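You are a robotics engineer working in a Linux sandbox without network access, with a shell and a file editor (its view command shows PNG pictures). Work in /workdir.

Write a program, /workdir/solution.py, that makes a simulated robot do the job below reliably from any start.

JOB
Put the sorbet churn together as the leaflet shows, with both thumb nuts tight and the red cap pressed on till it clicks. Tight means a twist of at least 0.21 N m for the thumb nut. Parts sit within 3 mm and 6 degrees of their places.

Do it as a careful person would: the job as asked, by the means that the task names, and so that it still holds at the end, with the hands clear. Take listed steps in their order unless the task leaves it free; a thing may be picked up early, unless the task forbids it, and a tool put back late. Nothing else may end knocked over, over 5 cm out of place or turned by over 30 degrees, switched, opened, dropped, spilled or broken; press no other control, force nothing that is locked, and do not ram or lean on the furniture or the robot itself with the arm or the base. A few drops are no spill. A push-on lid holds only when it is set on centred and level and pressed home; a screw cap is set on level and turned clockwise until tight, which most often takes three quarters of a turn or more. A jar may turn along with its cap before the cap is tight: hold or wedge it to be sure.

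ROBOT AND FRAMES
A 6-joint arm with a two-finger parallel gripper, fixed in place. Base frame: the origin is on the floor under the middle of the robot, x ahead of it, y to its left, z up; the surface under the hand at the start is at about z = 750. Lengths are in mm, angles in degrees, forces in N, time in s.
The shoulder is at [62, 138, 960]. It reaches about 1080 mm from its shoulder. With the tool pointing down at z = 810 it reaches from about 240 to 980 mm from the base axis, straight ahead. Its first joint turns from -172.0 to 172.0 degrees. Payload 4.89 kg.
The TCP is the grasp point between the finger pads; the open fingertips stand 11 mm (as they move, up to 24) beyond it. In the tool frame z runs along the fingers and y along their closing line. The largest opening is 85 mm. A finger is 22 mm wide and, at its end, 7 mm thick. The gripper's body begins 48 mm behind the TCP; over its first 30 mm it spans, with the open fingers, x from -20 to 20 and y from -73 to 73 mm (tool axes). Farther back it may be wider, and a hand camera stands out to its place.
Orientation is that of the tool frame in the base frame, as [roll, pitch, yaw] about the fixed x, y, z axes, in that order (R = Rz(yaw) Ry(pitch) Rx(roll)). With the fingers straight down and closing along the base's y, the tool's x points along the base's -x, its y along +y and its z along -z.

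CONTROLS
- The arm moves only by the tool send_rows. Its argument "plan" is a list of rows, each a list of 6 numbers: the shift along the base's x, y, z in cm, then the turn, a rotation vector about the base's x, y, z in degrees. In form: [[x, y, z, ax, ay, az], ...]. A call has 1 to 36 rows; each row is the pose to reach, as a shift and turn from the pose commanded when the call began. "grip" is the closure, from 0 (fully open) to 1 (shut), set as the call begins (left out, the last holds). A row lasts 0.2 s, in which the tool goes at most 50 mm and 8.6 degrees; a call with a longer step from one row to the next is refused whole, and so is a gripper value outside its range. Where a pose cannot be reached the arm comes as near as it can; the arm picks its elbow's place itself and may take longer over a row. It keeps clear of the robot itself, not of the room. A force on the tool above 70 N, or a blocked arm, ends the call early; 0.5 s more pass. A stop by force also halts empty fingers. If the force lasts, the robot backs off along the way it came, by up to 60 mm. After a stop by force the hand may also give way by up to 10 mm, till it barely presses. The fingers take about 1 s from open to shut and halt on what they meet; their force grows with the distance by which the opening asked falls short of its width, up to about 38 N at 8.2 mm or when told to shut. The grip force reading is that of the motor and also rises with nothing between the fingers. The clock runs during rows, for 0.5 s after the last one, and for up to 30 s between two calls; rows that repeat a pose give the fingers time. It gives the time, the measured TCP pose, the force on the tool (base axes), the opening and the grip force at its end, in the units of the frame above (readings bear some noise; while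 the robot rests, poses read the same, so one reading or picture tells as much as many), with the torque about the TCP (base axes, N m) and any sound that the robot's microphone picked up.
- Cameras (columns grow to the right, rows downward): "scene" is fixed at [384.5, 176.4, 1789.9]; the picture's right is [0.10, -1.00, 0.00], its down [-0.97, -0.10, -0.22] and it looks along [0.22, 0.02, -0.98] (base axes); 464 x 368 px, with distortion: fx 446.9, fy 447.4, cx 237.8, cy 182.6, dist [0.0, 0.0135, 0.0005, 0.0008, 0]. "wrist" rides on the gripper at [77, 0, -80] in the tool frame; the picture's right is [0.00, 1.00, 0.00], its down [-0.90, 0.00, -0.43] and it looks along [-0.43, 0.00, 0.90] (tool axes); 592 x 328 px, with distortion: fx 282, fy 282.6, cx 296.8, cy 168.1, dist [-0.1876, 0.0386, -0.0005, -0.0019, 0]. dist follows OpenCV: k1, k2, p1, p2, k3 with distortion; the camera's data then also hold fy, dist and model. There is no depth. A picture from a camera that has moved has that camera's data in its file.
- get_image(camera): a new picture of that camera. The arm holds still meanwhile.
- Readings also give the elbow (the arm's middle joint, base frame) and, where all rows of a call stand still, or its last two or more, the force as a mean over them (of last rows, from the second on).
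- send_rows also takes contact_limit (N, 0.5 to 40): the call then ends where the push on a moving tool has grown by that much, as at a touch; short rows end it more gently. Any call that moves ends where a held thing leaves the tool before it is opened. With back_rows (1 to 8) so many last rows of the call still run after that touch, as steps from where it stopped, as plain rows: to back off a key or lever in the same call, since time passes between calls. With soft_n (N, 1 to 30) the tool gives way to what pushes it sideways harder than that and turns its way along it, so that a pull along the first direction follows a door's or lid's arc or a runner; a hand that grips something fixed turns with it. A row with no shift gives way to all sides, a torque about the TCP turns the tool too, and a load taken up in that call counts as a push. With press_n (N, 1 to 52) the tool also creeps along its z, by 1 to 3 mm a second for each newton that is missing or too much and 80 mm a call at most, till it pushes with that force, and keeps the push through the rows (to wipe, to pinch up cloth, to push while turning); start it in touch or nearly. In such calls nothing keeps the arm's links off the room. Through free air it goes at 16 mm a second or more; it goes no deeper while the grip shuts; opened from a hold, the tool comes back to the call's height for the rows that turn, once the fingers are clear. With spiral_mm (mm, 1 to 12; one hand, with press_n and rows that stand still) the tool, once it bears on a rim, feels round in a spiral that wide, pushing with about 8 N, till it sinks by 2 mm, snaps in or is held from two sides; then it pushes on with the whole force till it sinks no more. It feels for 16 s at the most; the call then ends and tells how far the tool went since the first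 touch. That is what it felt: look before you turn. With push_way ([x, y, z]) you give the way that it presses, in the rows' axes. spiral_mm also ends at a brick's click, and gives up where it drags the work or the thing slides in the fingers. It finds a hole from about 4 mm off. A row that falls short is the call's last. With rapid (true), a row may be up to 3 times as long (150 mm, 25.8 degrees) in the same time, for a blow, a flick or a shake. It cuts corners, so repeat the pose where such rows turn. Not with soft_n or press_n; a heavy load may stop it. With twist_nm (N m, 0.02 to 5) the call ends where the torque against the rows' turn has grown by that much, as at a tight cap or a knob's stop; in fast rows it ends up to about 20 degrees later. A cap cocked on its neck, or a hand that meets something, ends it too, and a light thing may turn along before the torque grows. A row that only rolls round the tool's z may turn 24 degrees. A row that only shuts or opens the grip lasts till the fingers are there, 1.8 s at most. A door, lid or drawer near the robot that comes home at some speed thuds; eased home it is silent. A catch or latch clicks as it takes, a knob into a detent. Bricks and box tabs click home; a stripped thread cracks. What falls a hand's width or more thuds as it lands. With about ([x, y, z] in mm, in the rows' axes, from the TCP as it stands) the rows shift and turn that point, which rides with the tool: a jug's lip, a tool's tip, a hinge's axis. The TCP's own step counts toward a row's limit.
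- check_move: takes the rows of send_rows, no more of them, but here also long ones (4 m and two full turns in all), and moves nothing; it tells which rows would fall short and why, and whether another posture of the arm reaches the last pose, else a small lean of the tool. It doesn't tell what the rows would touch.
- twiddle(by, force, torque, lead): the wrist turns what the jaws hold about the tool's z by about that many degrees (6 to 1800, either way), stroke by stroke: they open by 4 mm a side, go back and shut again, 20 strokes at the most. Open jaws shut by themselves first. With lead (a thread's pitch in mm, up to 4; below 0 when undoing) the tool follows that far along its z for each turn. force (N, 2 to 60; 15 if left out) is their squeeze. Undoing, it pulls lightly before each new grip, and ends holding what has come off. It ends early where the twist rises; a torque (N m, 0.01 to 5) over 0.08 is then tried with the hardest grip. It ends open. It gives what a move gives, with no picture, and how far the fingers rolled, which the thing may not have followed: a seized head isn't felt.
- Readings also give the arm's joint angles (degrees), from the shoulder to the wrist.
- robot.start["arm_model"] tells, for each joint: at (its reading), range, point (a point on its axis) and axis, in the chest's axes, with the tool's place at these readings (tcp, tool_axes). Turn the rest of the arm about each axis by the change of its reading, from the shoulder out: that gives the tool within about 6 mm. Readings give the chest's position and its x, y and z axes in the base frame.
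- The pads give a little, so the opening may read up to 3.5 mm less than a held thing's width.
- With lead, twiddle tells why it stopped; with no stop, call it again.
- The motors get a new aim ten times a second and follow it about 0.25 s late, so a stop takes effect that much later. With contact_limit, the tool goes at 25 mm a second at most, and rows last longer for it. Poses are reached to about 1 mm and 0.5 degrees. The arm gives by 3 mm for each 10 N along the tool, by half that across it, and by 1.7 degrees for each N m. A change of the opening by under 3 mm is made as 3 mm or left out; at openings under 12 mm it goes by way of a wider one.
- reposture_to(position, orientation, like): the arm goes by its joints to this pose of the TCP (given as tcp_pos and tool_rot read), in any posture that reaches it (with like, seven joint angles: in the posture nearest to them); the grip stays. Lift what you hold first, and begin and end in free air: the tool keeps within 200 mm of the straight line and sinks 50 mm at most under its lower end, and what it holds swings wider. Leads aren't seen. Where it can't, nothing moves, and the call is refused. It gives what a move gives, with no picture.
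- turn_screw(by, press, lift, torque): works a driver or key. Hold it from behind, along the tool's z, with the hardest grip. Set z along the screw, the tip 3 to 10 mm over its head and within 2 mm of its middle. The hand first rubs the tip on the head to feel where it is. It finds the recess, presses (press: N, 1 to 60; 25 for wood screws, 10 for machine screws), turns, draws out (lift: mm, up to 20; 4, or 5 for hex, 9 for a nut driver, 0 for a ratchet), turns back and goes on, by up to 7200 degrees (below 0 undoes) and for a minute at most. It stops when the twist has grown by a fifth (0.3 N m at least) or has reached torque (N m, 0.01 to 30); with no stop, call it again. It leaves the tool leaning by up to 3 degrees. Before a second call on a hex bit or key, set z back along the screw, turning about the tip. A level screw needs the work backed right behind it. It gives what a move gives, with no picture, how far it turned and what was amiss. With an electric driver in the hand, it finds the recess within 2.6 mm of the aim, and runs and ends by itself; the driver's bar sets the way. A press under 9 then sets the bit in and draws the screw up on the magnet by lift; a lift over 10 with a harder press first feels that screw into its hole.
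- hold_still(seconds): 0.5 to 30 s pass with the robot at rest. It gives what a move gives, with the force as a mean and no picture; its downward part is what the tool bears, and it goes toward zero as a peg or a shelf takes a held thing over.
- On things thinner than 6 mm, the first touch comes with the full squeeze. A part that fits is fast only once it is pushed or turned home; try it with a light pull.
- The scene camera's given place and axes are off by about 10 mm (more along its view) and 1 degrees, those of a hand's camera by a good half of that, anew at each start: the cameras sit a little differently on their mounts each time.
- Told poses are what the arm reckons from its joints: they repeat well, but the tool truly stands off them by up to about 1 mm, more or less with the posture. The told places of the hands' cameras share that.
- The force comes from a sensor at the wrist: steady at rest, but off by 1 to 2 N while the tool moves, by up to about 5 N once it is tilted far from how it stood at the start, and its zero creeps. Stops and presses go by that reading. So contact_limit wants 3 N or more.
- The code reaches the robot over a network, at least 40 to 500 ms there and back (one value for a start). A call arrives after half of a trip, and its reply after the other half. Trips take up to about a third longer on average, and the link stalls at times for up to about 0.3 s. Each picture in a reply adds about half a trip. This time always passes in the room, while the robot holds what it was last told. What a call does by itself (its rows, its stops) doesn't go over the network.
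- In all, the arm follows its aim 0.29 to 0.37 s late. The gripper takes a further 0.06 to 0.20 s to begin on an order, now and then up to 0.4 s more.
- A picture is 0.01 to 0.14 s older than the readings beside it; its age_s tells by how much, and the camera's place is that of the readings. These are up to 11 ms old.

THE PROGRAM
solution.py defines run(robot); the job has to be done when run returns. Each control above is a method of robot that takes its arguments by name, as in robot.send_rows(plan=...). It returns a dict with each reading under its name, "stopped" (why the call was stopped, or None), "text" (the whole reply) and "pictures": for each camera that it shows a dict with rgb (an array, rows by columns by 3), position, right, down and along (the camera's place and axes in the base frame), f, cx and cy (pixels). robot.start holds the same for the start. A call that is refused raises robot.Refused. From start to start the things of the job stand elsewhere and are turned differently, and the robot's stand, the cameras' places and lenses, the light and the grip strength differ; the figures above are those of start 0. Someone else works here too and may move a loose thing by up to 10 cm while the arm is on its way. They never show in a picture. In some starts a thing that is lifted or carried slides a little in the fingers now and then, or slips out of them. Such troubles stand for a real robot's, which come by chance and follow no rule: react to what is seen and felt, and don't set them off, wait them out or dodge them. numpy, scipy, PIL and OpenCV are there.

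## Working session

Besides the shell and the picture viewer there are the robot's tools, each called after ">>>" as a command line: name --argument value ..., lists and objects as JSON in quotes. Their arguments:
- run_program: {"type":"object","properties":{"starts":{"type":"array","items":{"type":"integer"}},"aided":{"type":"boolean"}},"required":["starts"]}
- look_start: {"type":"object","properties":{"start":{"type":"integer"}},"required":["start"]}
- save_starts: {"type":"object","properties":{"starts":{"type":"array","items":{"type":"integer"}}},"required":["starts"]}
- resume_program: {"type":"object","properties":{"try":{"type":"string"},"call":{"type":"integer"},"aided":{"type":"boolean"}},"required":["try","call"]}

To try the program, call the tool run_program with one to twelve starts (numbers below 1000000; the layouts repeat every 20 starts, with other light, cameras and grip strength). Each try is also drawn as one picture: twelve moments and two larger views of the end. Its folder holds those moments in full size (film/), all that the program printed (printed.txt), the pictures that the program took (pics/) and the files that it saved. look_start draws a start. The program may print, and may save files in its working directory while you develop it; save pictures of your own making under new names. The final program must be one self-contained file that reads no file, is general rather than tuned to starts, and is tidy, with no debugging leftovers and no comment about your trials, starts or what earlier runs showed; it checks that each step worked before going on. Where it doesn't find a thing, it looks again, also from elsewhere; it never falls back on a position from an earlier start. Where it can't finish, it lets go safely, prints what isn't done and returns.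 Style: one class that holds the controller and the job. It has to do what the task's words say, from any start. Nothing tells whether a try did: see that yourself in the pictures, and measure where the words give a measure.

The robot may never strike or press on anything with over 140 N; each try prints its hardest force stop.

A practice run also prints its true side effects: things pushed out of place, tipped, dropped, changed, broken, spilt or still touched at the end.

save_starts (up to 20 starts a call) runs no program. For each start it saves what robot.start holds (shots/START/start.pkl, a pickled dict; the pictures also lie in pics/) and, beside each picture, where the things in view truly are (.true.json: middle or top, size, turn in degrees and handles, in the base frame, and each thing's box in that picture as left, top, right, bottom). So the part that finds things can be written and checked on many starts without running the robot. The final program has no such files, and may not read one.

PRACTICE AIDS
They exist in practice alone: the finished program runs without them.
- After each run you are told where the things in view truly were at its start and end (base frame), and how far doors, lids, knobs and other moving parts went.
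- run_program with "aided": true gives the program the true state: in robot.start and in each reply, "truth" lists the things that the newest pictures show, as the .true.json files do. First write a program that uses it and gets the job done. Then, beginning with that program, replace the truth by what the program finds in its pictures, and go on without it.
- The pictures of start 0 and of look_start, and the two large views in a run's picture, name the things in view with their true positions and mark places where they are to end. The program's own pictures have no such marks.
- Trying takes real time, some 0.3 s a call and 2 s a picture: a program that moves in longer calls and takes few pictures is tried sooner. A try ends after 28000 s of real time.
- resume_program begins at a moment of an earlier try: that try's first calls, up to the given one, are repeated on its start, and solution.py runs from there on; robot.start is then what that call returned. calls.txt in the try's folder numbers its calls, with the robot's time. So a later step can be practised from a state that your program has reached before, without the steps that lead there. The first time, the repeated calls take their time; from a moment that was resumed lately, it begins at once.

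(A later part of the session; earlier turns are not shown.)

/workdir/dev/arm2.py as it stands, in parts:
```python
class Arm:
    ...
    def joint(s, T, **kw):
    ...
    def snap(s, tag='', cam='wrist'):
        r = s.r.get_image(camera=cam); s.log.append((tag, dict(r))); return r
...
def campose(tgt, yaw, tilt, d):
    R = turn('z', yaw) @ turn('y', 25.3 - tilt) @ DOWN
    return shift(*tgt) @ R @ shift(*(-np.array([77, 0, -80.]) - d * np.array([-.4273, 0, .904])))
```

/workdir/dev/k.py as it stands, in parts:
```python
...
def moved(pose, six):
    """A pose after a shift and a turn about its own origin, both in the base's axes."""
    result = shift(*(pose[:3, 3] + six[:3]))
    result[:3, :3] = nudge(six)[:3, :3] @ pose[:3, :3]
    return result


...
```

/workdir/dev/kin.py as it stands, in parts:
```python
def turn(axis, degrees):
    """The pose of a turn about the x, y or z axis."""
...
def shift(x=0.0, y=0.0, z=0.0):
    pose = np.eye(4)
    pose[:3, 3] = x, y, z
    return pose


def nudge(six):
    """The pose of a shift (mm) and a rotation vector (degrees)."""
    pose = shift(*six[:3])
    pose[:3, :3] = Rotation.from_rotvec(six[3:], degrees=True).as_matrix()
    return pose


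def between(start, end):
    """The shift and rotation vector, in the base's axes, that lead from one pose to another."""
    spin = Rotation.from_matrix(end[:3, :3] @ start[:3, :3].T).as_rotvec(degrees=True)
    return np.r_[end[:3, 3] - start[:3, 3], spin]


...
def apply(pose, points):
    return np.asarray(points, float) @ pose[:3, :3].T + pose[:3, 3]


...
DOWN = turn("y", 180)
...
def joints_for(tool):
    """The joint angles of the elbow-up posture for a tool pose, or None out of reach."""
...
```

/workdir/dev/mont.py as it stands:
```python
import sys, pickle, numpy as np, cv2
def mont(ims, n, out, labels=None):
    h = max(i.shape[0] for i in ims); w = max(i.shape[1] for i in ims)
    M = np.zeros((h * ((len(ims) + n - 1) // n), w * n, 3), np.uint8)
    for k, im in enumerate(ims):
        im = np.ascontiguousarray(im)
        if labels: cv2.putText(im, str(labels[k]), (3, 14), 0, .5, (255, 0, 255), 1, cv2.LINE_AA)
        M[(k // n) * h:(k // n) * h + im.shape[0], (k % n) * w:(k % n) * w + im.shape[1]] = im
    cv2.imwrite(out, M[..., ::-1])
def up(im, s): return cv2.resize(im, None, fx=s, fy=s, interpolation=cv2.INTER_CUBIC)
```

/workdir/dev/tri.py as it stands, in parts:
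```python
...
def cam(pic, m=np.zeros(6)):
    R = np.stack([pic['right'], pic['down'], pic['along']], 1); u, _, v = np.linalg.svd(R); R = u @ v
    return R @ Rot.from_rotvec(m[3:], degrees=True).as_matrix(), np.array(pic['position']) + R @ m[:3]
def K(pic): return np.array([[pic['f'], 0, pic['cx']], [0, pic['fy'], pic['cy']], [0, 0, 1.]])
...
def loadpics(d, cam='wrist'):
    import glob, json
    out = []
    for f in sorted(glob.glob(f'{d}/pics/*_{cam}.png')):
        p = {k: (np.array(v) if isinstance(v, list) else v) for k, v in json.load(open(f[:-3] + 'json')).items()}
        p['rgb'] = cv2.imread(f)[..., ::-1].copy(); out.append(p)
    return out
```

View /workdir/pics/b.png

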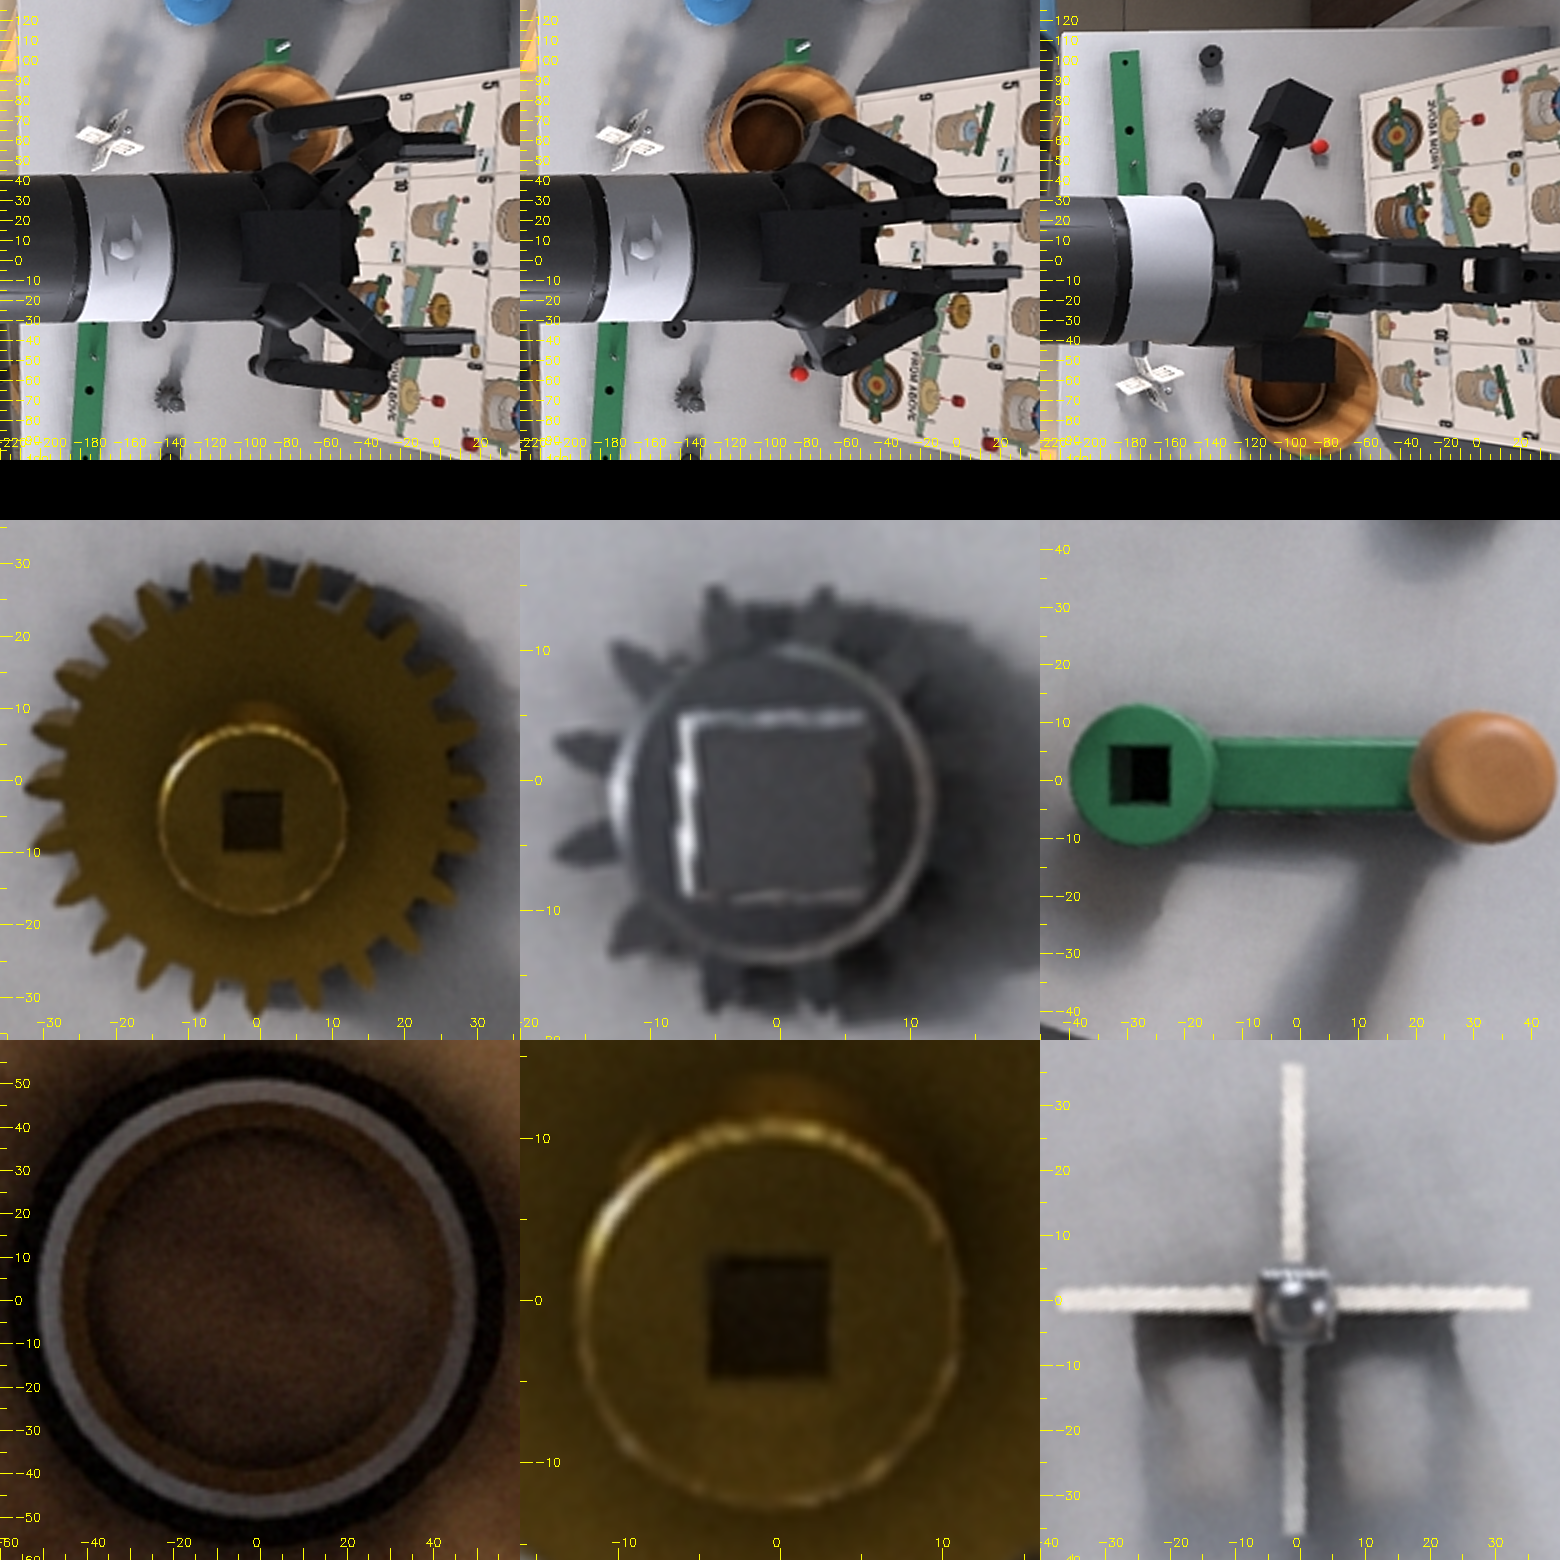

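```bash
cd /workdir
cat > dev/models.py <<'EOF'
def ring(radius, x=0.0, corners=32, phase=0.0):
    angles = np.radians(phase + np.arange(corners) * 360 / corners)
    return np.c_[x + radius * np.cos(angles), radius * np.sin(angles)]


def oblong(x0, x1, half_width):
    return np.array([[x0, -half_width], [x1, -half_width], [x1, half_width], [x0, half_width]], float)


def square(side):
    return oblong(-side / 2, side / 2, side / 2)


def teeth(count, flank, phase):
    """A gear's outline from its flank, given as (radius, half thickness) from root to tip."""
    tooth = [(r, -half, 0) for r, half in flank] + [(r, half, 0) for r, half in flank[::-1]]
    return np.vstack([apply(turn("z", phase + k * 360 / count), tooth)[:, :2] for k in range(count)])


def contour(outline, z, spacing=1.5):
    """Points on a level outline, as rows of place and direction."""
    sides = np.roll(outline, -1, axis=0) - outline
    lengths = np.linalg.norm(sides, axis=1)
    rows = []
    for start, side, length in zip(outline, sides, lengths):
        count = max(1, int(length / spacing))
        rows += [(*(start + side * (k + 0.5) / count), z, *side / length, 0) for k in range(count)]
    return np.array(rows)


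def circle(radius, z, x=0.0):
    corners = int(np.clip(4 * radius, 16, 96))
    return contour(ring(radius / np.cos(np.pi / corners), x, corners), z, np.inf)


def uprights(corners, z0, z1):
    """Points on upright edges, as rows of place and direction."""
    heights = np.linspace(z0, z1, int(np.clip((z1 - z0) / 1.5, 3, 30)) + 2)[1:-1]
    return np.array([(x, y, z, 0, 0, 1) for x, y in corners for z in heights], float)


def prism(outline, z0, z1):
    """A convex upright solid, as rows of outward normal and offset."""
    sides = np.roll(outline, -1, axis=0) - outline
    normals = np.c_[sides[:, 1], -sides[:, 0]] / np.linalg.norm(sides, axis=1)[:, None]
    walls = np.c_[normals, np.zeros(len(outline)), np.sum(normals * outline, axis=1)]
    return np.vstack([walls, [0, 0, -1, -z0], [0, 0, 1, z1]])


def drum(radius, z0, z1, x=0.0):
    return prism(ring(radius, x, 20), z0, z1)


def dots(colour, z, places):
    return colour, np.c_[places, np.full(len(places), z)]


def model(edges, solids, rods=(), colours=(), symmetry=0):
    """A part in its own frame, foot at the origin.

    edges are its sharp edges, rods (radius, z0, z1, x) the cylinders whose outlines depend on the
    view, solids what hides things, colours the points of known colour, and symmetry the least turn
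    that leaves it looking the same (0 if it is round).
    """
    return SimpleNamespace(edges=np.vstack(edges), solids=solids, rods=rods, colours=colours, symmetry=symmetry,
                           groups=[len(e) for e in edges])


STUD_X, PIN_X, HANDLE_X = 88.0, 44.0, 55.0
BRACKETS = oblong(76, 100, 12), oblong(-100, -76, 12)
PADDLES = oblong(5, 36, 1.5), oblong(-36, -5, 1.5)
PADDLES += tuple(paddle @ turn("z", 90)[:2, :2] for paddle in PADDLES)
LARGE_TEETH = teeth(24, [(26.7, 1.9), (29.3, 1.6), (31.8, 0.6)], 0)
SMALL_TEETH = teeth(12, [(12.0, 1.6), (14.7, 1.6), (17.0, 0.5)], 15)

MODELS = {
    "pail": model(
        [circle(75, 102), circle(67, 102)] + [contour(b, 125) for b in BRACKETS],
        [drum(60, 0, 50), drum(67, 50, 102)] + [prism(b, 121, 125) for b in BRACKETS]
        + [drum(2.5, 125, 157, x) for x in (STUD_X, -STUD_X)],
        [(2.5, 127, 156, x) for x in (STUD_X, -STUD_X)],
        [dots("wood", 102, ring(71)), dots("green", 125, np.vstack([ring(8, x, 8) for x in (STUD_X, -STUD_X)]))], 180),
    "canister": model(
        [circle(40, 100), circle(38.4, 100), circle(40, 0)], [drum(40, 0, 100)], [(40, 3, 97, 0)],
        [dots("grey", 100, ring(30)), dots("grey", 50, ring(20))]),
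    "dasher": model(
        [contour(p, 78) for p in PADDLES] + [uprights(np.vstack([p[np.hypot(*p.T) > 30] for p in PADDLES]), 0, 78),
                                             contour(square(7), 143), uprights(square(7), 123, 143)],
        [prism(p, 0, 78) for p in PADDLES] + [drum(5, 0, 123), prism(square(7), 123, 143), drum(2.5, 143, 151)],
        [(5, 80, 122, 0), (2.5, 143, 150, 0)],
        [dots("white", 78, np.vstack([ring(r, corners=4) for r in (14, 20, 26, 32)]))], 90),
    "lid": model(
        [circle(43, 10), circle(43, 7), circle(13, 24), circle(5.7, 24)],
        [drum(37, 0, 7), drum(43, 7, 10), drum(13, 10, 24)], [(13, 11, 23, 0)],
        [dots("blue", 10, np.vstack([ring(24), ring(38)]))]),
    "bridge": model(
        [contour(oblong(-103, 103, 18), 16, 3), contour(oblong(-103, 103, 18), 8, 6), circle(5.5, 16),
         circle(3.5, 16, STUD_X), circle(3.5, 16, -STUD_X)],
        [prism(oblong(-103, 103, 18), 8, 16), drum(2.8, 16, 46, PIN_X)], [(2.8, 17, 44, PIN_X)],
        [dots("green", 16, contour(oblong(-98, 98, 13), 16, 10)[:, :2])], 360),
    "nut": model(
        [contour(ring(14, corners=12), 16), contour(ring(14, corners=12), 5), circle(3, 16)],
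        [drum(8, 0, 5), prism(ring(14, corners=12), 5, 16)], [(13.8, 6, 15, 0)],
        [dots("black", 16, np.vstack([ring(7, corners=8), ring(11, corners=16)]))], 30),
    "large gear": model(
        [contour(LARGE_TEETH, 8), contour(LARGE_TEETH, 0), circle(12, 20), contour(square(7.6), 20, 0.6)],
        [drum(28, 0, 8), drum(12, 8, 20)], [(12, 9, 19, 0)],
        [dots("brass", 8, np.vstack([ring(18), ring(24)]))], 90),
    "cap": model(
        [circle(9, 12), circle(9, 0)], [drum(9, 0, 12.3)], [(9, 1, 11, 0)],
        [dots("red", 12, np.vstack([ring(3, corners=4), ring(6, corners=12)]))]),
    "small gear": model(
        [contour(SMALL_TEETH, 8), contour(SMALL_TEETH, 0), circle(10, 36), contour(square(10), 56, 0.8),
         uprights(square(10), 36, 56)],
        [drum(13.5, 0, 8), drum(10, 8, 36), prism(square(10), 36, 56)], [(10, 9, 35, 0)],
        [dots("grey", 8, ring(12, corners=12)), dots("grey", 36, ring(7, corners=12))], 90),
    "crank": model(
        [circle(12.3, 16), circle(12.3, 0), contour(square(10.6), 16, 0.8), contour(oblong(8, 62, 6), 7),
         contour(oblong(8, 62, 6), 0)],
        [drum(12.3, 0, 16), prism(oblong(8, 62, 6), 0, 7), drum(7, 7, 24, HANDLE_X), drum(10, 24, 43, HANDLE_X)],
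        [(12.3, 1, 15, 0), (10, 30, 40, HANDLE_X)],
        [dots("green", 16, ring(9.5, corners=12)), dots("green", 7, [(x, 0) for x in range(16, 40, 3)]),
         dots("wood", 42, ring(5, HANDLE_X, 10))], 360),
}


def fingertip(opening):
    """How far the fingertips stand beyond the TCP."""
    return np.sqrt(57.1 ** 2 - (opening / 2 - 4.9) ** 2) - 32


def finger_boxes(opening):
    """The fingers in the tool frame, as (half width, y0, y1, z0, z1)."""
    y, z = opening / 2, fingertip(opening)
    one = [(11.5, y, y + 8, z - 38, z), (9, y + 7, y + 15, z - 45, z - 8), (14, y, y + 32, z - 62, z - 33),
           (20, 0, 73, -80, -48)]
    return one + [(half, -y1, -y0, z0, z1) for half, y0, y1, z0, z1 in one]
EOF
cat > dev/vision.py <<'EOF'
def project(lens, points):
    """The pixels of points in the camera's frame; those outside the lens's field fall far off."""
    k1, k2, p1, p2, k3 = lens["dist"]
    depth = np.maximum(points[..., 2], 1.0)
    x, y = points[..., 0] / depth, points[..., 1] / depth
    r2 = x * x + y * y
    radial = np.where(r2 < 3.5, 1 + r2 * (k1 + r2 * (k2 + r2 * k3)), 5.0)
    u = x * radial + 2 * p1 * x * y + p2 * (r2 + 2 * x * x)
    v = y * radial + 2 * p2 * x * y + p1 * (r2 + 2 * y * y)
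    return np.stack([lens["f"] * u + lens["cx"], lens["fy"] * v + lens["cy"]], -1)


def sample(image, pixels):
    """The image at a two-dimensional array of pixels."""
    return cv2.remap(image, pixels.astype(np.float32), None, cv2.INTER_LINEAR, borderMode=cv2.BORDER_REPLICATE)


def in_frame(view, pixels, margin=3):
    size = np.array(view.rgb.shape[1::-1])
    return np.all((pixels > margin) & (pixels < size - 1 - margin), axis=-1)


def opponents(rgb):
    """Brightness and two colour differences, the latter stressed since shadows leave them alone."""
    mix = np.array([[0.3, 0.5, 0.2], [0.9, -0.9, 0.0], [0.45, 0.45, -0.9]], np.float32)
    return rgb @ mix.T


def edge_field(rgb):
    """The direction of edges as cosine and sine of twice its angle, fading out where they are weak."""
    image = opponents(cv2.GaussianBlur(rgb, (0, 0), 0.7))
    gx, gy = cv2.Sobel(image, cv2.CV_32F, 1, 0) / 8, cv2.Sobel(image, cv2.CV_32F, 0, 1) / 8
    xx, yy, xy = (gx * gx).sum(-1), (gy * gy).sum(-1), (gx * gy).sum(-1)
    floor = 3 * np.median(xx + yy) + (0.025 * image[..., 0] + 0.5) ** 2
    return np.dstack([xx - yy, 2 * xy]) / (xx + yy + floor)[..., None]


def camera_pose(picture):
    pose = shift(*picture["position"])
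    axes = np.stack([picture["right"], picture["down"], picture["along"]], axis=1)
    pose[:3, :3] = Rotation.from_matrix(axes).as_matrix()
    return pose


def make_view(picture, told_mount, opening):
    rgb = picture["rgb"].astype(np.float32)
    return SimpleNamespace(rgb=rgb, lens=picture, opening=opening, edges=edge_field(rgb), signal=opponents(rgb),
                           tool=camera_pose(picture) @ inv(told_mount))


def hidden(points, eye, solids, margin):
    """Which points the solids, grown by the margin, hide from the eye."""
    result = np.zeros(len(points), bool)
    for solid in solids:
        room = solid[:, 3] + margin - points @ solid[:, :3].T
        rate = (eye - points) @ solid[:, :3].T + 1e-9
        enter = np.where(rate < 0, room / rate, 0).max(axis=1)
        leave = np.where(rate > 0, room / rate, 1).min(axis=1)
        result |= enter < leave
    return result


def unhidden(points, pose, view, mount, others):
    """Which points of a part at this pose neither the fingers nor other parts hide."""
    fingers = [prism(np.array([[-h, y0], [h, y0], [h, y1], [-h, y1]]), z0, z1)
               for h, y0, y1, z0, z1 in finger_boxes(view.opening)]
    camera = view.tool @ mount
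    seen = in_frame(view, project(view.lens, apply(inv(camera) @ pose, points)))
    for solids, place, margin in [(fingers, view.tool, 0.8)] + [(MODELS[n].solids, p, -0.5) for n, p in others]:
        seen &= ~hidden(apply(inv(place) @ pose, points), apply(inv(place), camera[:3, 3]), solids, margin)
    return seen


def visible_edges(part, pose, view, mount, others):
    """The points on a part's edges that a view shows, and the normals of these edges in the picture."""
    to_camera = inv(view.tool @ mount) @ pose
    eye = inv(to_camera)[:3, 3]
    edges = [part.edges]
    for radius, z0, z1, x in part.rods:
        distance, bearing = np.hypot(eye[0] - x, eye[1]), np.arctan2(eye[1], eye[0] - x)
        if distance > radius + 0.12 * (eye[2] - z0):
            angles = bearing + np.array([-1, 1]) * np.arccos(radius / distance)
            edges.append(uprights(np.c_[x + radius * np.cos(angles), radius * np.sin(angles)], z0, z1))
    edges = np.vstack(edges)
    seen = ~hidden(edges[:, :3], eye, part.solids, -0.2) & unhidden(edges[:, :3], pose, view, mount, others)
    points, directions = edges[seen, :3], edges[seen, 3:]
    along = project(view.lens, apply(to_camera, points + directions)) - project(view.lens, apply(to_camera, points))
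    length = np.linalg.norm(along, axis=1)
    long_enough = length > 0.15 * np.median(length) if len(length) else length > 0
    return points[long_enough], (along[:, ::-1] * (1, -1) / (length[:, None] + 1e-9))[long_enough]


def search(part, poses, offsets, views, mount, others=(), blur=1.0):
    """Of these poses, each shifted by each offset, the one whose edges match best, and its score."""
    fields = [cv2.GaussianBlur(view.edges, (0, 0), blur) if blur else view.edges for view in views]
    best = (-1.0, poses[0])
    for pose in poses:
        total, count = np.zeros(len(offsets)), 10
        for view, field in zip(views, fields):
            points, normals = visible_edges(part, pose, view, mount, others)
            if len(points):
                to_camera = inv(view.tool @ mount)
                spots = apply(to_camera @ pose, points) + (offsets @ to_camera[:3, :3].T)[:, None]
                doubled = np.c_[normals[:, 0] ** 2 - normals[:, 1] ** 2, 2 * normals[:, 0] * normals[:, 1]]
                total += np.einsum("knc,nc->k", sample(field, project(view.lens, spots)), doubled)
                count += len(points)
        if total.max() / count > best[0]:
            best = (total.max() / count, shift(*offsets[total.argmax()]) @ pose)
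    return best[1], best[0]


def nearest_edges(view, pixels, normals, reach):
    """How far along each normal the picture's edge lies, in pixels, and how clear it is (0 to 1)."""
    steps = np.arange(-2 * reach - 1, 2 * reach + 1.1, 0.5)
    line = pixels[:, None] + normals[:, None] * steps[:, None]
    aside = (normals[:, ::-1] * (1, -1))[:, None]
    profile = sum(sample(view.signal, line + k * aside) for k in (-1, 0, 1)) / 3
    slope = np.linalg.norm(profile[:, 3:] - profile[:, :-3], axis=2) / 1.5
    steps = steps[:-3] + 0.75
    left, middle, right = slope[:, :-2], slope[:, 1:-1], slope[:, 2:]
    merit = np.where((middle >= left) & (middle > right), middle, 0) * np.exp(-0.5 * (steps[1:-1] / reach) ** 2)
    at = np.arange(len(pixels)), merit.argmax(axis=1)
    fraction = (left[at] - right[at]) / np.minimum(left[at] - 2 * middle[at] + right[at], -1e-6) / 2
    floor = 0.04 * profile[..., 0].mean(axis=1) + 2
    return steps[1:-1][at[1]] + 0.5 * np.clip(fraction, -0.5, 0.5), merit[at] ** 2 / (merit[at] ** 2 + floor ** 2)


def refine(part, pose, views, mount, spread, others=(), mount_spread=(0,) * 6, about=(0, 0, 0)):
    """Fits a part's pose, and with mount_spread the camera's mount too, to the edges in the views.

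    spread tells how far the pose may be off along and about the part's own axes (mm, degrees), turned
    about the given point. Returns the pose, the mount and the share of edges that were found in place.
    """
    scale = np.r_[spread, mount_spread].astype(float)
    state, share = np.zeros(12), 0.0

    def poses(state):
        return pose @ shift(*about) @ nudge(state[:6]) @ inv(shift(*about)), mount @ nudge(state[6:])

    for reach in (2.5, 2.0, 1.5, 1.2, 1.0, 1.0):
        now = poses(state)
        trials = [poses(state + 0.01 * step) for step in np.diag(scale)[scale > 0]]
        rows, gaps, weights = [], [], []
        for view in views:
            points, normals = visible_edges(part, now[0], view, now[1], others)
            if len(points):
                pixels, *shifted = (project(view.lens, apply(inv(view.tool @ m) @ p, points)) for p, m in [now] + trials)
                gap, clear = nearest_edges(view, pixels, normals, reach)
                rows.append(np.sum((np.array(shifted) - pixels) * normals, axis=2).T / 0.01)
                gaps.append(gap)
                weights.append(clear)
        if not rows:
            break
        rows, gaps, weights = np.vstack(rows), np.concatenate(gaps), np.concatenate(weights)
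        step = np.zeros(len(trials))
        for _ in range(4):
            weighted = rows.T * weights / (1 + ((gaps - rows @ step) / (0.5 * reach)) ** 2)
            step = np.linalg.solve(weighted @ rows + np.eye(len(step)),
                                   weighted @ gaps - state[scale > 0] / scale[scale > 0])
        state[scale > 0] += step * scale[scale > 0]
        share = np.sum(weights * (np.abs(gaps - rows @ step) < 0.8)) / (len(gaps) + 10)
    return *poses(state), share
EOF
cat > dev/head.py <<'EOF'
import pickle
from types import SimpleNamespace

import cv2
import numpy as np
from numpy.linalg import inv
from scipy.optimize import least_squares
from scipy.spatial.transform import Rotation
EOF
cat > dev/lib.py <<'EOF'
import os, sys, json, glob, time
D = os.path.dirname(os.path.abspath(__file__))
for f in ('head', 'kin', 'models', 'vision', 'detect', 'plan'):
    if os.path.exists(f'{D}/{f}.py'): exec(compile(open(f'{D}/{f}.py').read(), f'{D}/{f}.py', 'exec'))
from mont import mont, up
from tri import loadpics
NAMES = {'churn pail': 'pail', 'churn canister': 'canister', 'churn dasher': 'dasher', 'canister lid': 'lid', 'gear bridge': 'bridge', 'thumb nut': 'nut', 'shaft cap': 'cap', 'churn crank': 'crank', 'large gear': 'large gear', 'small gear': 'small gear', 'leaflet': 'leaflet'}
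TOLD = shift(77, 0, -80); _a = np.radians(25.3)
TOLD[:3, :3] = np.array([[0, 1, 0], [-np.cos(_a), 0, -np.sin(_a)], [-np.sin(_a), 0, np.cos(_a)]]).T
def truth(start):
    seen = {}
    for c in ('scene', 'wrist'):
        for t in json.load(open(f'{D}/../shots/{start % 20}/pics/000_{c}.true.json'))['things']:
            seen[(t['name'], tuple(t['centre']))] = t
    return [(NAMES[t['name']], tpose(t)) for t in seen.values()]
def tpose(t):
    p = shift(*t['centre'][:2], t['foot_top_z'][0]) @ turn('z', t['yaw'])
    return p @ shift(-26.5) if t['name'] == 'churn crank' else p
def overlay(view, mount, items, others=(), size=None, out=400):
    px = []
    for name, pose in items:
        pts, _ = visible_edges(MODELS[name] if isinstance(name, str) else name, pose, view, mount, others)
        px.append(project(view.lens, apply(inv(view.tool @ mount) @ pose, pts)))
    px = np.vstack(px)
    c = (px.min(0) + px.max(0)) / 2 if len(px) else np.array([296, 164]); size = size or (max(np.ptp(px, axis=0)) + 24 if len(px) else 300)
    s = out / size; M = np.array([[-s, 0, out / 2 + s * c[0]], [0, -s, out / 2 + s * c[1]]])
    im = cv2.warpAffine(view.rgb, M, (out, out), flags=cv2.INTER_CUBIC).clip(0, 255).astype(np.uint8)
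    for q in px @ M[:, :2].T + M[:, 2]: cv2.circle(im, (int(q[0] * 16), int(q[1] * 16)), 14, (255, 0, 255), -1, cv2.LINE_AA, 4)
    return im
def fmt(p):
    return np.r_[p[:3, 3], Rotation.from_matrix(p[:3, :3]).as_euler('xyz', degrees=True)].round(2)
np.set_printoptions(suppress=True, linewidth=200)
EOF
cat > dev/t1.py <<'EOF'
from lib import *
s=pickle.load(open('../shots/7/start.pkl','rb')); T=shift(*s['tcp_pos']); T[:3,:3]=np.array(s['arm_model']['tool_axes']).T
print((inv(T)@camera_pose(s['pictures']['wrist'])).round(4), TOLD.round(4))
L=dict(pickle.load(open('../runs/003_start7/log.pkl','rb'))); L.update({k+'b':v for k,v in pickle.load(open('../runs/005_start7/log.pkl','rb'))})
V={k:make_view(v['pictures']['wrist'],TOLD,85) for k,v in L.items() if 'wrist' in v['pictures']}
mount=TOLD@nudge(np.load('m7.npy'))
TR=truth(7); ims=[]
use={'dasher':['dasher_0','dasher_1','dasher2_0'],'small gear':['small_0','small_1','small_2'],'bridge':['bridge_0b','bridge_3b','bridge_2'],'crank':['crank_0','crank_1','crank_2'],'large gear':['large_0','large_1'],'nut':['nut_0','nut_1','small_1','small_2'],'cap':['cap_0','cap_1'],'lid':['lid_0','lid_1b','lid_0b'],'pail':['dasher_1','dasher_2']}
for n,p in TR:
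    if n not in use: continue
    vs=[V[k] for k in use[n]]; t=time.time()
    p2,_,sh=refine(MODELS[n],p,vs,mount,(2,2,1,0,0,5 if MODELS[n].symmetry else 0))
    print(n,fmt(inv(p)@p2),round(sh,2),round(time.time()-t,2))
    ims+=[overlay(v,mount,[(n,p2)],out=330) for v in vs[:2]]
mont(ims,5,'../pics/a.png')
EOF
cd dev; python3 t1.py
```

```text
[[ -0.0003  -0.9029  -0.4299  76.4128]
 [  1.       0.0001  -0.0009  -0.1893]
 [  0.0009  -0.4299   0.9029 -79.2843]
 [  0.       0.       0.       1.    ]] [[  0.      -0.9041  -0.4274  77.    ]
 [  1.       0.       0.       0.    ]
 [  0.      -0.4274   0.9041 -80.    ]
 [  0.       0.       0.       1.    ]]
pail [ 0.6   0.96  3.33  0.    0.   -0.77] 0.56 0.07
dasher [-1.04  0.14  2.07  0.    0.    0.1 ] 0.68 0.1
lid [ 1.82 -0.17  0.22  0.    0.    0.  ] 0.73 0.07
bridge [-0.53 -1.54 -0.4   0.    0.    0.07] 0.84 0.07
large gear [-0.7  -0.89  0.42  0.    0.    0.2 ] 0.76 0.07
small gear [-1.01 -1.54  0.05  0.    0.   -0.13] 0.6 0.13
crank [-1.44  0.82  0.46  0.    0.   -0.37] 0.66 0.11
nut [ 0.59  0.87 -0.47  0.    0.   -1.97] 0.64 0.06
nut [-1.12  1.22 -0.36  0.    0.    3.32] 0.52 0.06
cap [ 1.47  0.29  0.26  0.    0.   -0.  ] 0.68 0.07
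```

View /workdir/pics/a.png

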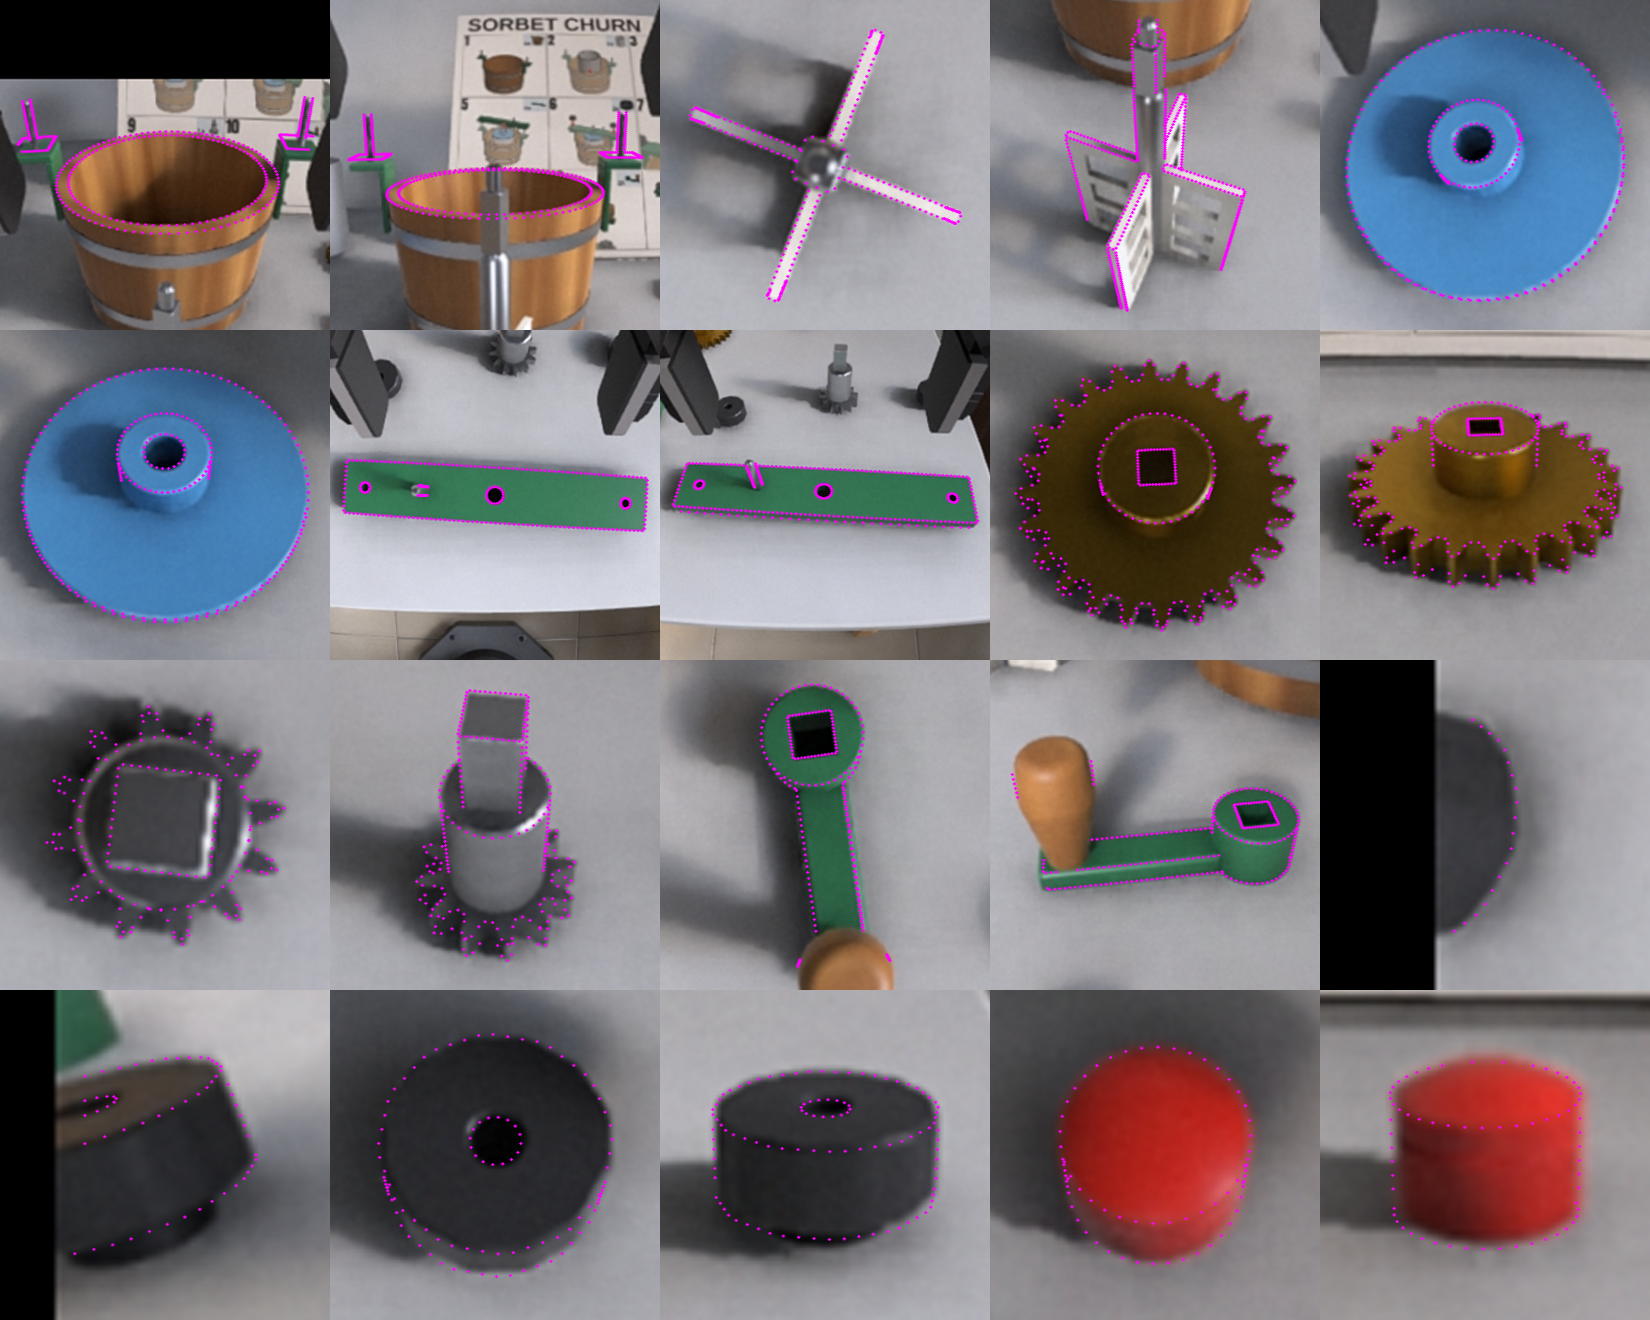

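```bash
cd /workdir; cat dev/head.py dev/kin.py dev/arm2.py > solution.py; cat >> solution.py <<'EOF'
SURVEY = [(470, -60, 1040, 0), (480, 250, 1040, 0), (440, 560, 1040, 10), (640, 520, 1040, 30), (730, 330, 1050, 90), (700, 200, 1040, 0), (760, 150, 1050, -90), (700, -60, 1040, 0)]
def run(robot):
    a = Arm(robot)
    for x, y, z, yaw in SURVEY:
        a.joint(shift(x, y, z) @ turn('z', yaw) @ DOWN); a.line(a.aim); a.snap('s')
EOF
cd dev; python3 -c "
from lib import *
for i in range(0,20,3):
    s=pickle.load(open(f'../shots/{i}/start.pkl','rb')); T=shift(*s['tcp_pos']); T[:3,:3]=np.array(s['arm_model']['tool_axes']).T
    print(between(TOLD,inv(T)@camera_pose(s['pictures']['wrist'])).round(2))
for x, y, z, yaw in [(470, -60, 1040, 0), (480, 250, 1040, 0), (440, 560, 1040, 10), (640, 520, 1040, 30), (730, 330, 1050, 90), (700, 200, 1040, 0), (760, 150, 1050, -90), (700, -60, 1040, 0)]: print(joints_for(shift(x, y, z) @ turn('z', yaw) @ DOWN))
"
```

```text
[-0.33  0.67  0.57 -0.04 -0.13 -0.04]
[-0.35 -0.57  0.44 -0.07 -0.17  0.13]
[ 0.26  0.48  0.76 -0.04 -0.19  0.04]
[ 0.02 -0.24  0.52 -0.04 -0.2  -0.01]
[ 0.4   0.32  0.61 -0.05 -0.12  0.01]
[ 0.39  0.13  0.49 -0.11 -0.27  0.03]
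[ 0.27  0.02  0.87 -0.01 -0.17  0.02]
[-27.19339976 -12.02817117 115.83782169 103.80965052  90.         -27.19339976]
[ 14.85103473  -1.10934203 106.31573133 105.20638929  90.          14.85103473]
[44.42009361 24.56591088 74.894357   99.46026788 90.         34.42009361]
[31.9725119  40.38480063 49.85298348 90.23778411 90.          1.9725119 ]
[ 15.88611624  34.88797548  57.52669979  92.41467527  90.         -74.11388376]
[ 5.82617356 23.69266985 76.1601878  99.85285765 90.          5.82617356]
[ 1.30653902 30.0578405  65.1741727  95.2320132  90.         91.30653902]
[-17.38799827  19.86859656  81.54929719 101.41789375  90.         -17.38799827]
```

>>> run_program --starts '[1,6,16,7]'

```text
start 1: the program ran to its end; ended at 32 s after 24 calls; force stops 0; side effects: none; picture: runs/006_start1/film.png
truly, at the start (base frame, mm): churn pail middle [673.0, 206.0, 828.0], turned -88.0 degrees; churn canister middle [597.0, 510.0, 800.0], turned -11.0 degrees; churn dasher middle [805.0, 491.0, 825.0], turned -148.0 degrees; canister lid middle [583.0, 384.0, 762.0], turned -66.0 degrees; gear bridge middle [532.0, 169.0, 773.0], turned -76.0 degrees; large gear middle [710.0, -66.0, 760.0], turned 20.0 degrees; small gear middle [531.0, -124.0, 778.0], turned -18.0 degrees; churn crank middle [622.0, -6.0, 772.0], turned -67.0 degrees; thumb nut middle [594.0, -80.0, 758.0], turned 102.0 degrees; thumb nut middle [513.0, -13.0, 758.0], turned 169.0 degrees; shaft cap middle [484.0, -84.0, 757.0], turned -177.0 degrees
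truly, at the end (base frame, mm): churn pail middle [673.0, 206.0, 828.0], turned -88.0 degrees; churn canister middle [597.0, 510.0, 800.0], turned -11.0 degrees; churn dasher middle [805.0, 491.0, 825.0], turned -148.0 degrees; canister lid middle [583.0, 384.0, 762.0], turned -66.0 degrees; gear bridge middle [532.0, 169.0, 773.0], turned -76.0 degrees; large gear middle [710.0, -66.0, 760.0], turned 20.0 degrees; small gear middle [531.0, -124.0, 778.0], turned -18.0 degrees; churn crank middle [622.0, -6.0, 772.0], turned -67.0 degrees; thumb nut middle [594.0, -80.0, 758.0], turned 102.0 degrees; thumb nut middle [513.0, -13.0, 758.0], turned 169.0 degrees; shaft cap middle [484.0, -84.0, 757.0], turned -177.0 degrees; leaflet middle [891.0, 91.0, 883.0], turned -89.0 degrees

start 6: the program ran to its end; ended at 39 s after 24 calls; force stops 0; side effects: none; picture: runs/006_start6/film.png
truly, at the start (base frame, mm): churn pail middle [703.0, 380.0, 828.0], turned -91.0 degrees; churn canister middle [747.0, 568.0, 800.0], turned -105.0 degrees; churn dasher middle [723.0, 687.0, 825.0], turned 81.0 degrees; canister lid middle [633.0, 578.0, 762.0], turned 91.0 degrees; gear bridge middle [574.0, 294.0, 773.0], turned -96.0 degrees; large gear middle [567.0, 79.0, 760.0], turned -64.0 degrees; small gear middle [837.0, 470.0, 778.0], turned 97.0 degrees; churn crank middle [738.0, 73.0, 772.0], turned -5.0 degrees; thumb nut middle [834.0, 115.0, 758.0], turned -43.0 degrees; thumb nut middle [646.0, 106.0, 758.0], turned 121.0 degrees; shaft cap middle [817.0, 326.0, 757.0], turned 6.0 degrees
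truly, at the end (base frame, mm): churn pail middle [703.0, 380.0, 828.0], turned -91.0 degrees; churn canister middle [747.0, 568.0, 800.0], turned -105.0 degrees; churn dasher middle [723.0, 687.0, 825.0], turned 81.0 degrees; canister lid middle [633.0, 578.0, 762.0], turned 91.0 degrees; gear bridge middle [574.0, 294.0, 773.0], turned -96.0 degrees; large gear middle [567.0, 79.0, 760.0], turned -64.0 degrees; small gear middle [837.0, 470.0, 778.0], turned 97.0 degrees; churn crank middle [738.0, 73.0, 772.0], turned -5.0 degrees; thumb nut middle [834.0, 115.0, 758.0], turned -43.0 degrees; thumb nut middle [646.0, 106.0, 758.0], turned 121.0 degrees; shaft cap middle [817.0, 326.0, 757.0], turned 6.0 degrees; leaflet middle [976.0, 208.0, 883.0], turned -90.0 degrees

start 16: the program ran to its end; ended at 31 s after 24 calls; force stops 0; side effects: none; picture: runs/006_start16/film.png
truly, at the start (base frame, mm): churn pail middle [719.0, 273.0, 828.0], turned -88.0 degrees; churn canister middle [886.0, 438.0, 800.0], turned -158.0 degrees; churn dasher middle [701.0, 459.0, 825.0], turned 40.0 degrees; canister lid middle [558.0, 519.0, 762.0], turned -94.0 degrees; gear bridge middle [567.0, 336.0, 773.0], turned -112.0 degrees; large gear middle [649.0, 15.0, 760.0], turned -4.0 degrees; small gear middle [824.0, 60.0, 778.0], turned 174.0 degrees; churn crank middle [529.0, -42.0, 772.0], turned -59.0 degrees; thumb nut middle [523.0, 173.0, 758.0], turned 60.0 degrees; thumb nut middle [605.0, 168.0, 758.0], turned 11.0 degrees; shaft cap middle [752.0, -77.0, 757.0], turned -104.0 degrees
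truly, at the end (base frame, mm): churn pail middle [719.0, 273.0, 828.0], turned -88.0 degrees; churn canister middle [886.0, 438.0, 800.0], turned -158.0 degrees; churn dasher middle [701.0, 459.0, 825.0], turned 40.0 degrees; canister lid middle [558.0, 519.0, 762.0], turned -94.0 degrees; gear bridge middle [567.0, 336.0, 773.0], turned -112.0 degrees; large gear middle [649.0, 15.0, 760.0], turned -4.0 degrees; small gear middle [824.0, 60.0, 778.0], turned 174.0 degrees; churn crank middle [529.0, -42.0, 772.0], turned -59.0 degrees; thumb nut middle [523.0, 173.0, 758.0], turned 60.0 degrees; thumb nut middle [605.0, 168.0, 758.0], turned 11.0 degrees; shaft cap middle [752.0, -77.0, 757.0], turned -104.0 degrees; leaflet middle [980.0, 137.0, 883.0], turned -89.0 degrees

start 7: the program ran to its end; ended at 33 s after 24 calls; force stops 0; side effects: none; picture: runs/006_start7/film.png
truly, at the start (base frame, mm): churn pail middle [815.0, 281.0, 828.0], turned -90.0 degrees; churn canister middle [968.0, 491.0, 800.0], turned -22.0 degrees; churn dasher middle [646.0, 280.0, 825.0], turned 158.0 degrees; canister lid middle [765.0, 472.0, 762.0], turned -13.0 degrees; gear bridge middle [625.0, -37.0, 773.0], turned 86.0 degrees; large gear middle [849.0, 103.0, 760.0], turned 92.0 degrees; small gear middle [727.0, -50.0, 778.0], turned 83.0 degrees; churn crank middle [735.0, 124.0, 772.0], turned -172.0 degrees; thumb nut middle [708.0, 43.0, 758.0], turned -72.0 degrees; thumb nut middle [728.0, -133.0, 758.0], turned -179.0 degrees; shaft cap middle [864.0, -16.0, 757.0], turned -57.0 degrees
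truly, at the end (base frame, mm): churn pail middle [815.0, 281.0, 828.0], turned -90.0 degrees; churn canister middle [968.0, 491.0, 800.0], turned -22.0 degrees; churn dasher middle [646.0, 280.0, 825.0], turned 158.0 degrees; canister lid middle [765.0, 472.0, 762.0], turned -13.0 degrees; gear bridge middle [625.0, -37.0, 773.0], turned 86.0 degrees; large gear middle [849.0, 103.0, 760.0], turned 92.0 degrees; small gear middle [727.0, -50.0, 778.0], turned 83.0 degrees; churn crank middle [735.0, 124.0, 772.0], turned -172.0 degrees; thumb nut middle [708.0, 43.0, 758.0], turned -72.0 degrees; thumb nut middle [728.0, -133.0, 758.0], turned -179.0 degrees; shaft cap middle [864.0, -16.0, 757.0], turned -57.0 degrees; leaflet middle [1021.0, 121.0, 883.0], turned -93.0 degrees
```

```bash
cd /workdir/dev; cat > t2.py <<'EOF'
from lib import *
exec(open('arm2.py').read())
P=loadpics('../runs/004_start12')
E=[[ 0.47,0.3,-0.15,0.,0.1,-0.1 ],[ 0.54,0.1,-0.21,0.,0.2,-0.2 ],[ 0.58,0.31,-0.04,0.12,0.08,-0.3 ],[ 0.41,0.6,-0.34,-0.18,-0.1,0.02],[-0.22,-0.01,-0.04,-0.15,0.28,-0.1 ],[ 0.21,-0.12,0.05,0.03,-0.09,0.],[ 0.18,0.19,-0.18,-0.03,0.09,0.],[ 0.32,0.34,-0.51,-0.2,0.03,-0.18]]
C=[campose((648,136,860),*v) for v in [(0, 0, 170), (0, 15, 170), (80, 25, 200), (0, 50, 200), (-80, 25, 200)]]+[campose((672,281,850),*v) for v in [(20, 0, 135), (20, 20, 135), (20, 50, 150)]]
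s=pickle.load(open('../shots/12/start.pkl','rb')); T=shift(*s['tcp_pos']); T[:3,:3]=np.array(s['arm_model']['tool_axes']).T
print(between(TOLD,inv(T)@camera_pose(s['pictures']['wrist'])).round(2))
for p,e,c in zip(P[1:],E,C): print(between(TOLD,inv(moved(c,np.array(e)))@camera_pose(p)).round(2))
ims=[]
for r in (6,16): ims+=[p['rgb'][::-1,::-1] for p in loadpics(f'../runs/006_start{r}')[1:]][:6 if r==16 else 8]
mont(ims[:12],3,'../pics/a.png')
EOF
python3 t2.py
```

```text
[ 0.4   0.32  0.61 -0.05 -0.12  0.01]
[ 0.21  0.24  0.87 -0.07 -0.14 -0.03]
[ 0.63  0.28  0.82 -0.05 -0.14 -0.06]
[-0.13  1.06  0.77 -0.03 -0.22 -0.  ]
[ 0.77  0.31  0.11 -0.06 -0.06  0.06]
[ 0.53 -0.44  0.48  0.02 -0.1   0.03]
[ 0.16  0.35  0.72 -0.05 -0.12  0.01]
[ 0.41  0.55  0.72 -0.02 -0.12  0.03]
[ 0.75  0.52  0.39 -0.04 -0.11  0.07]
```

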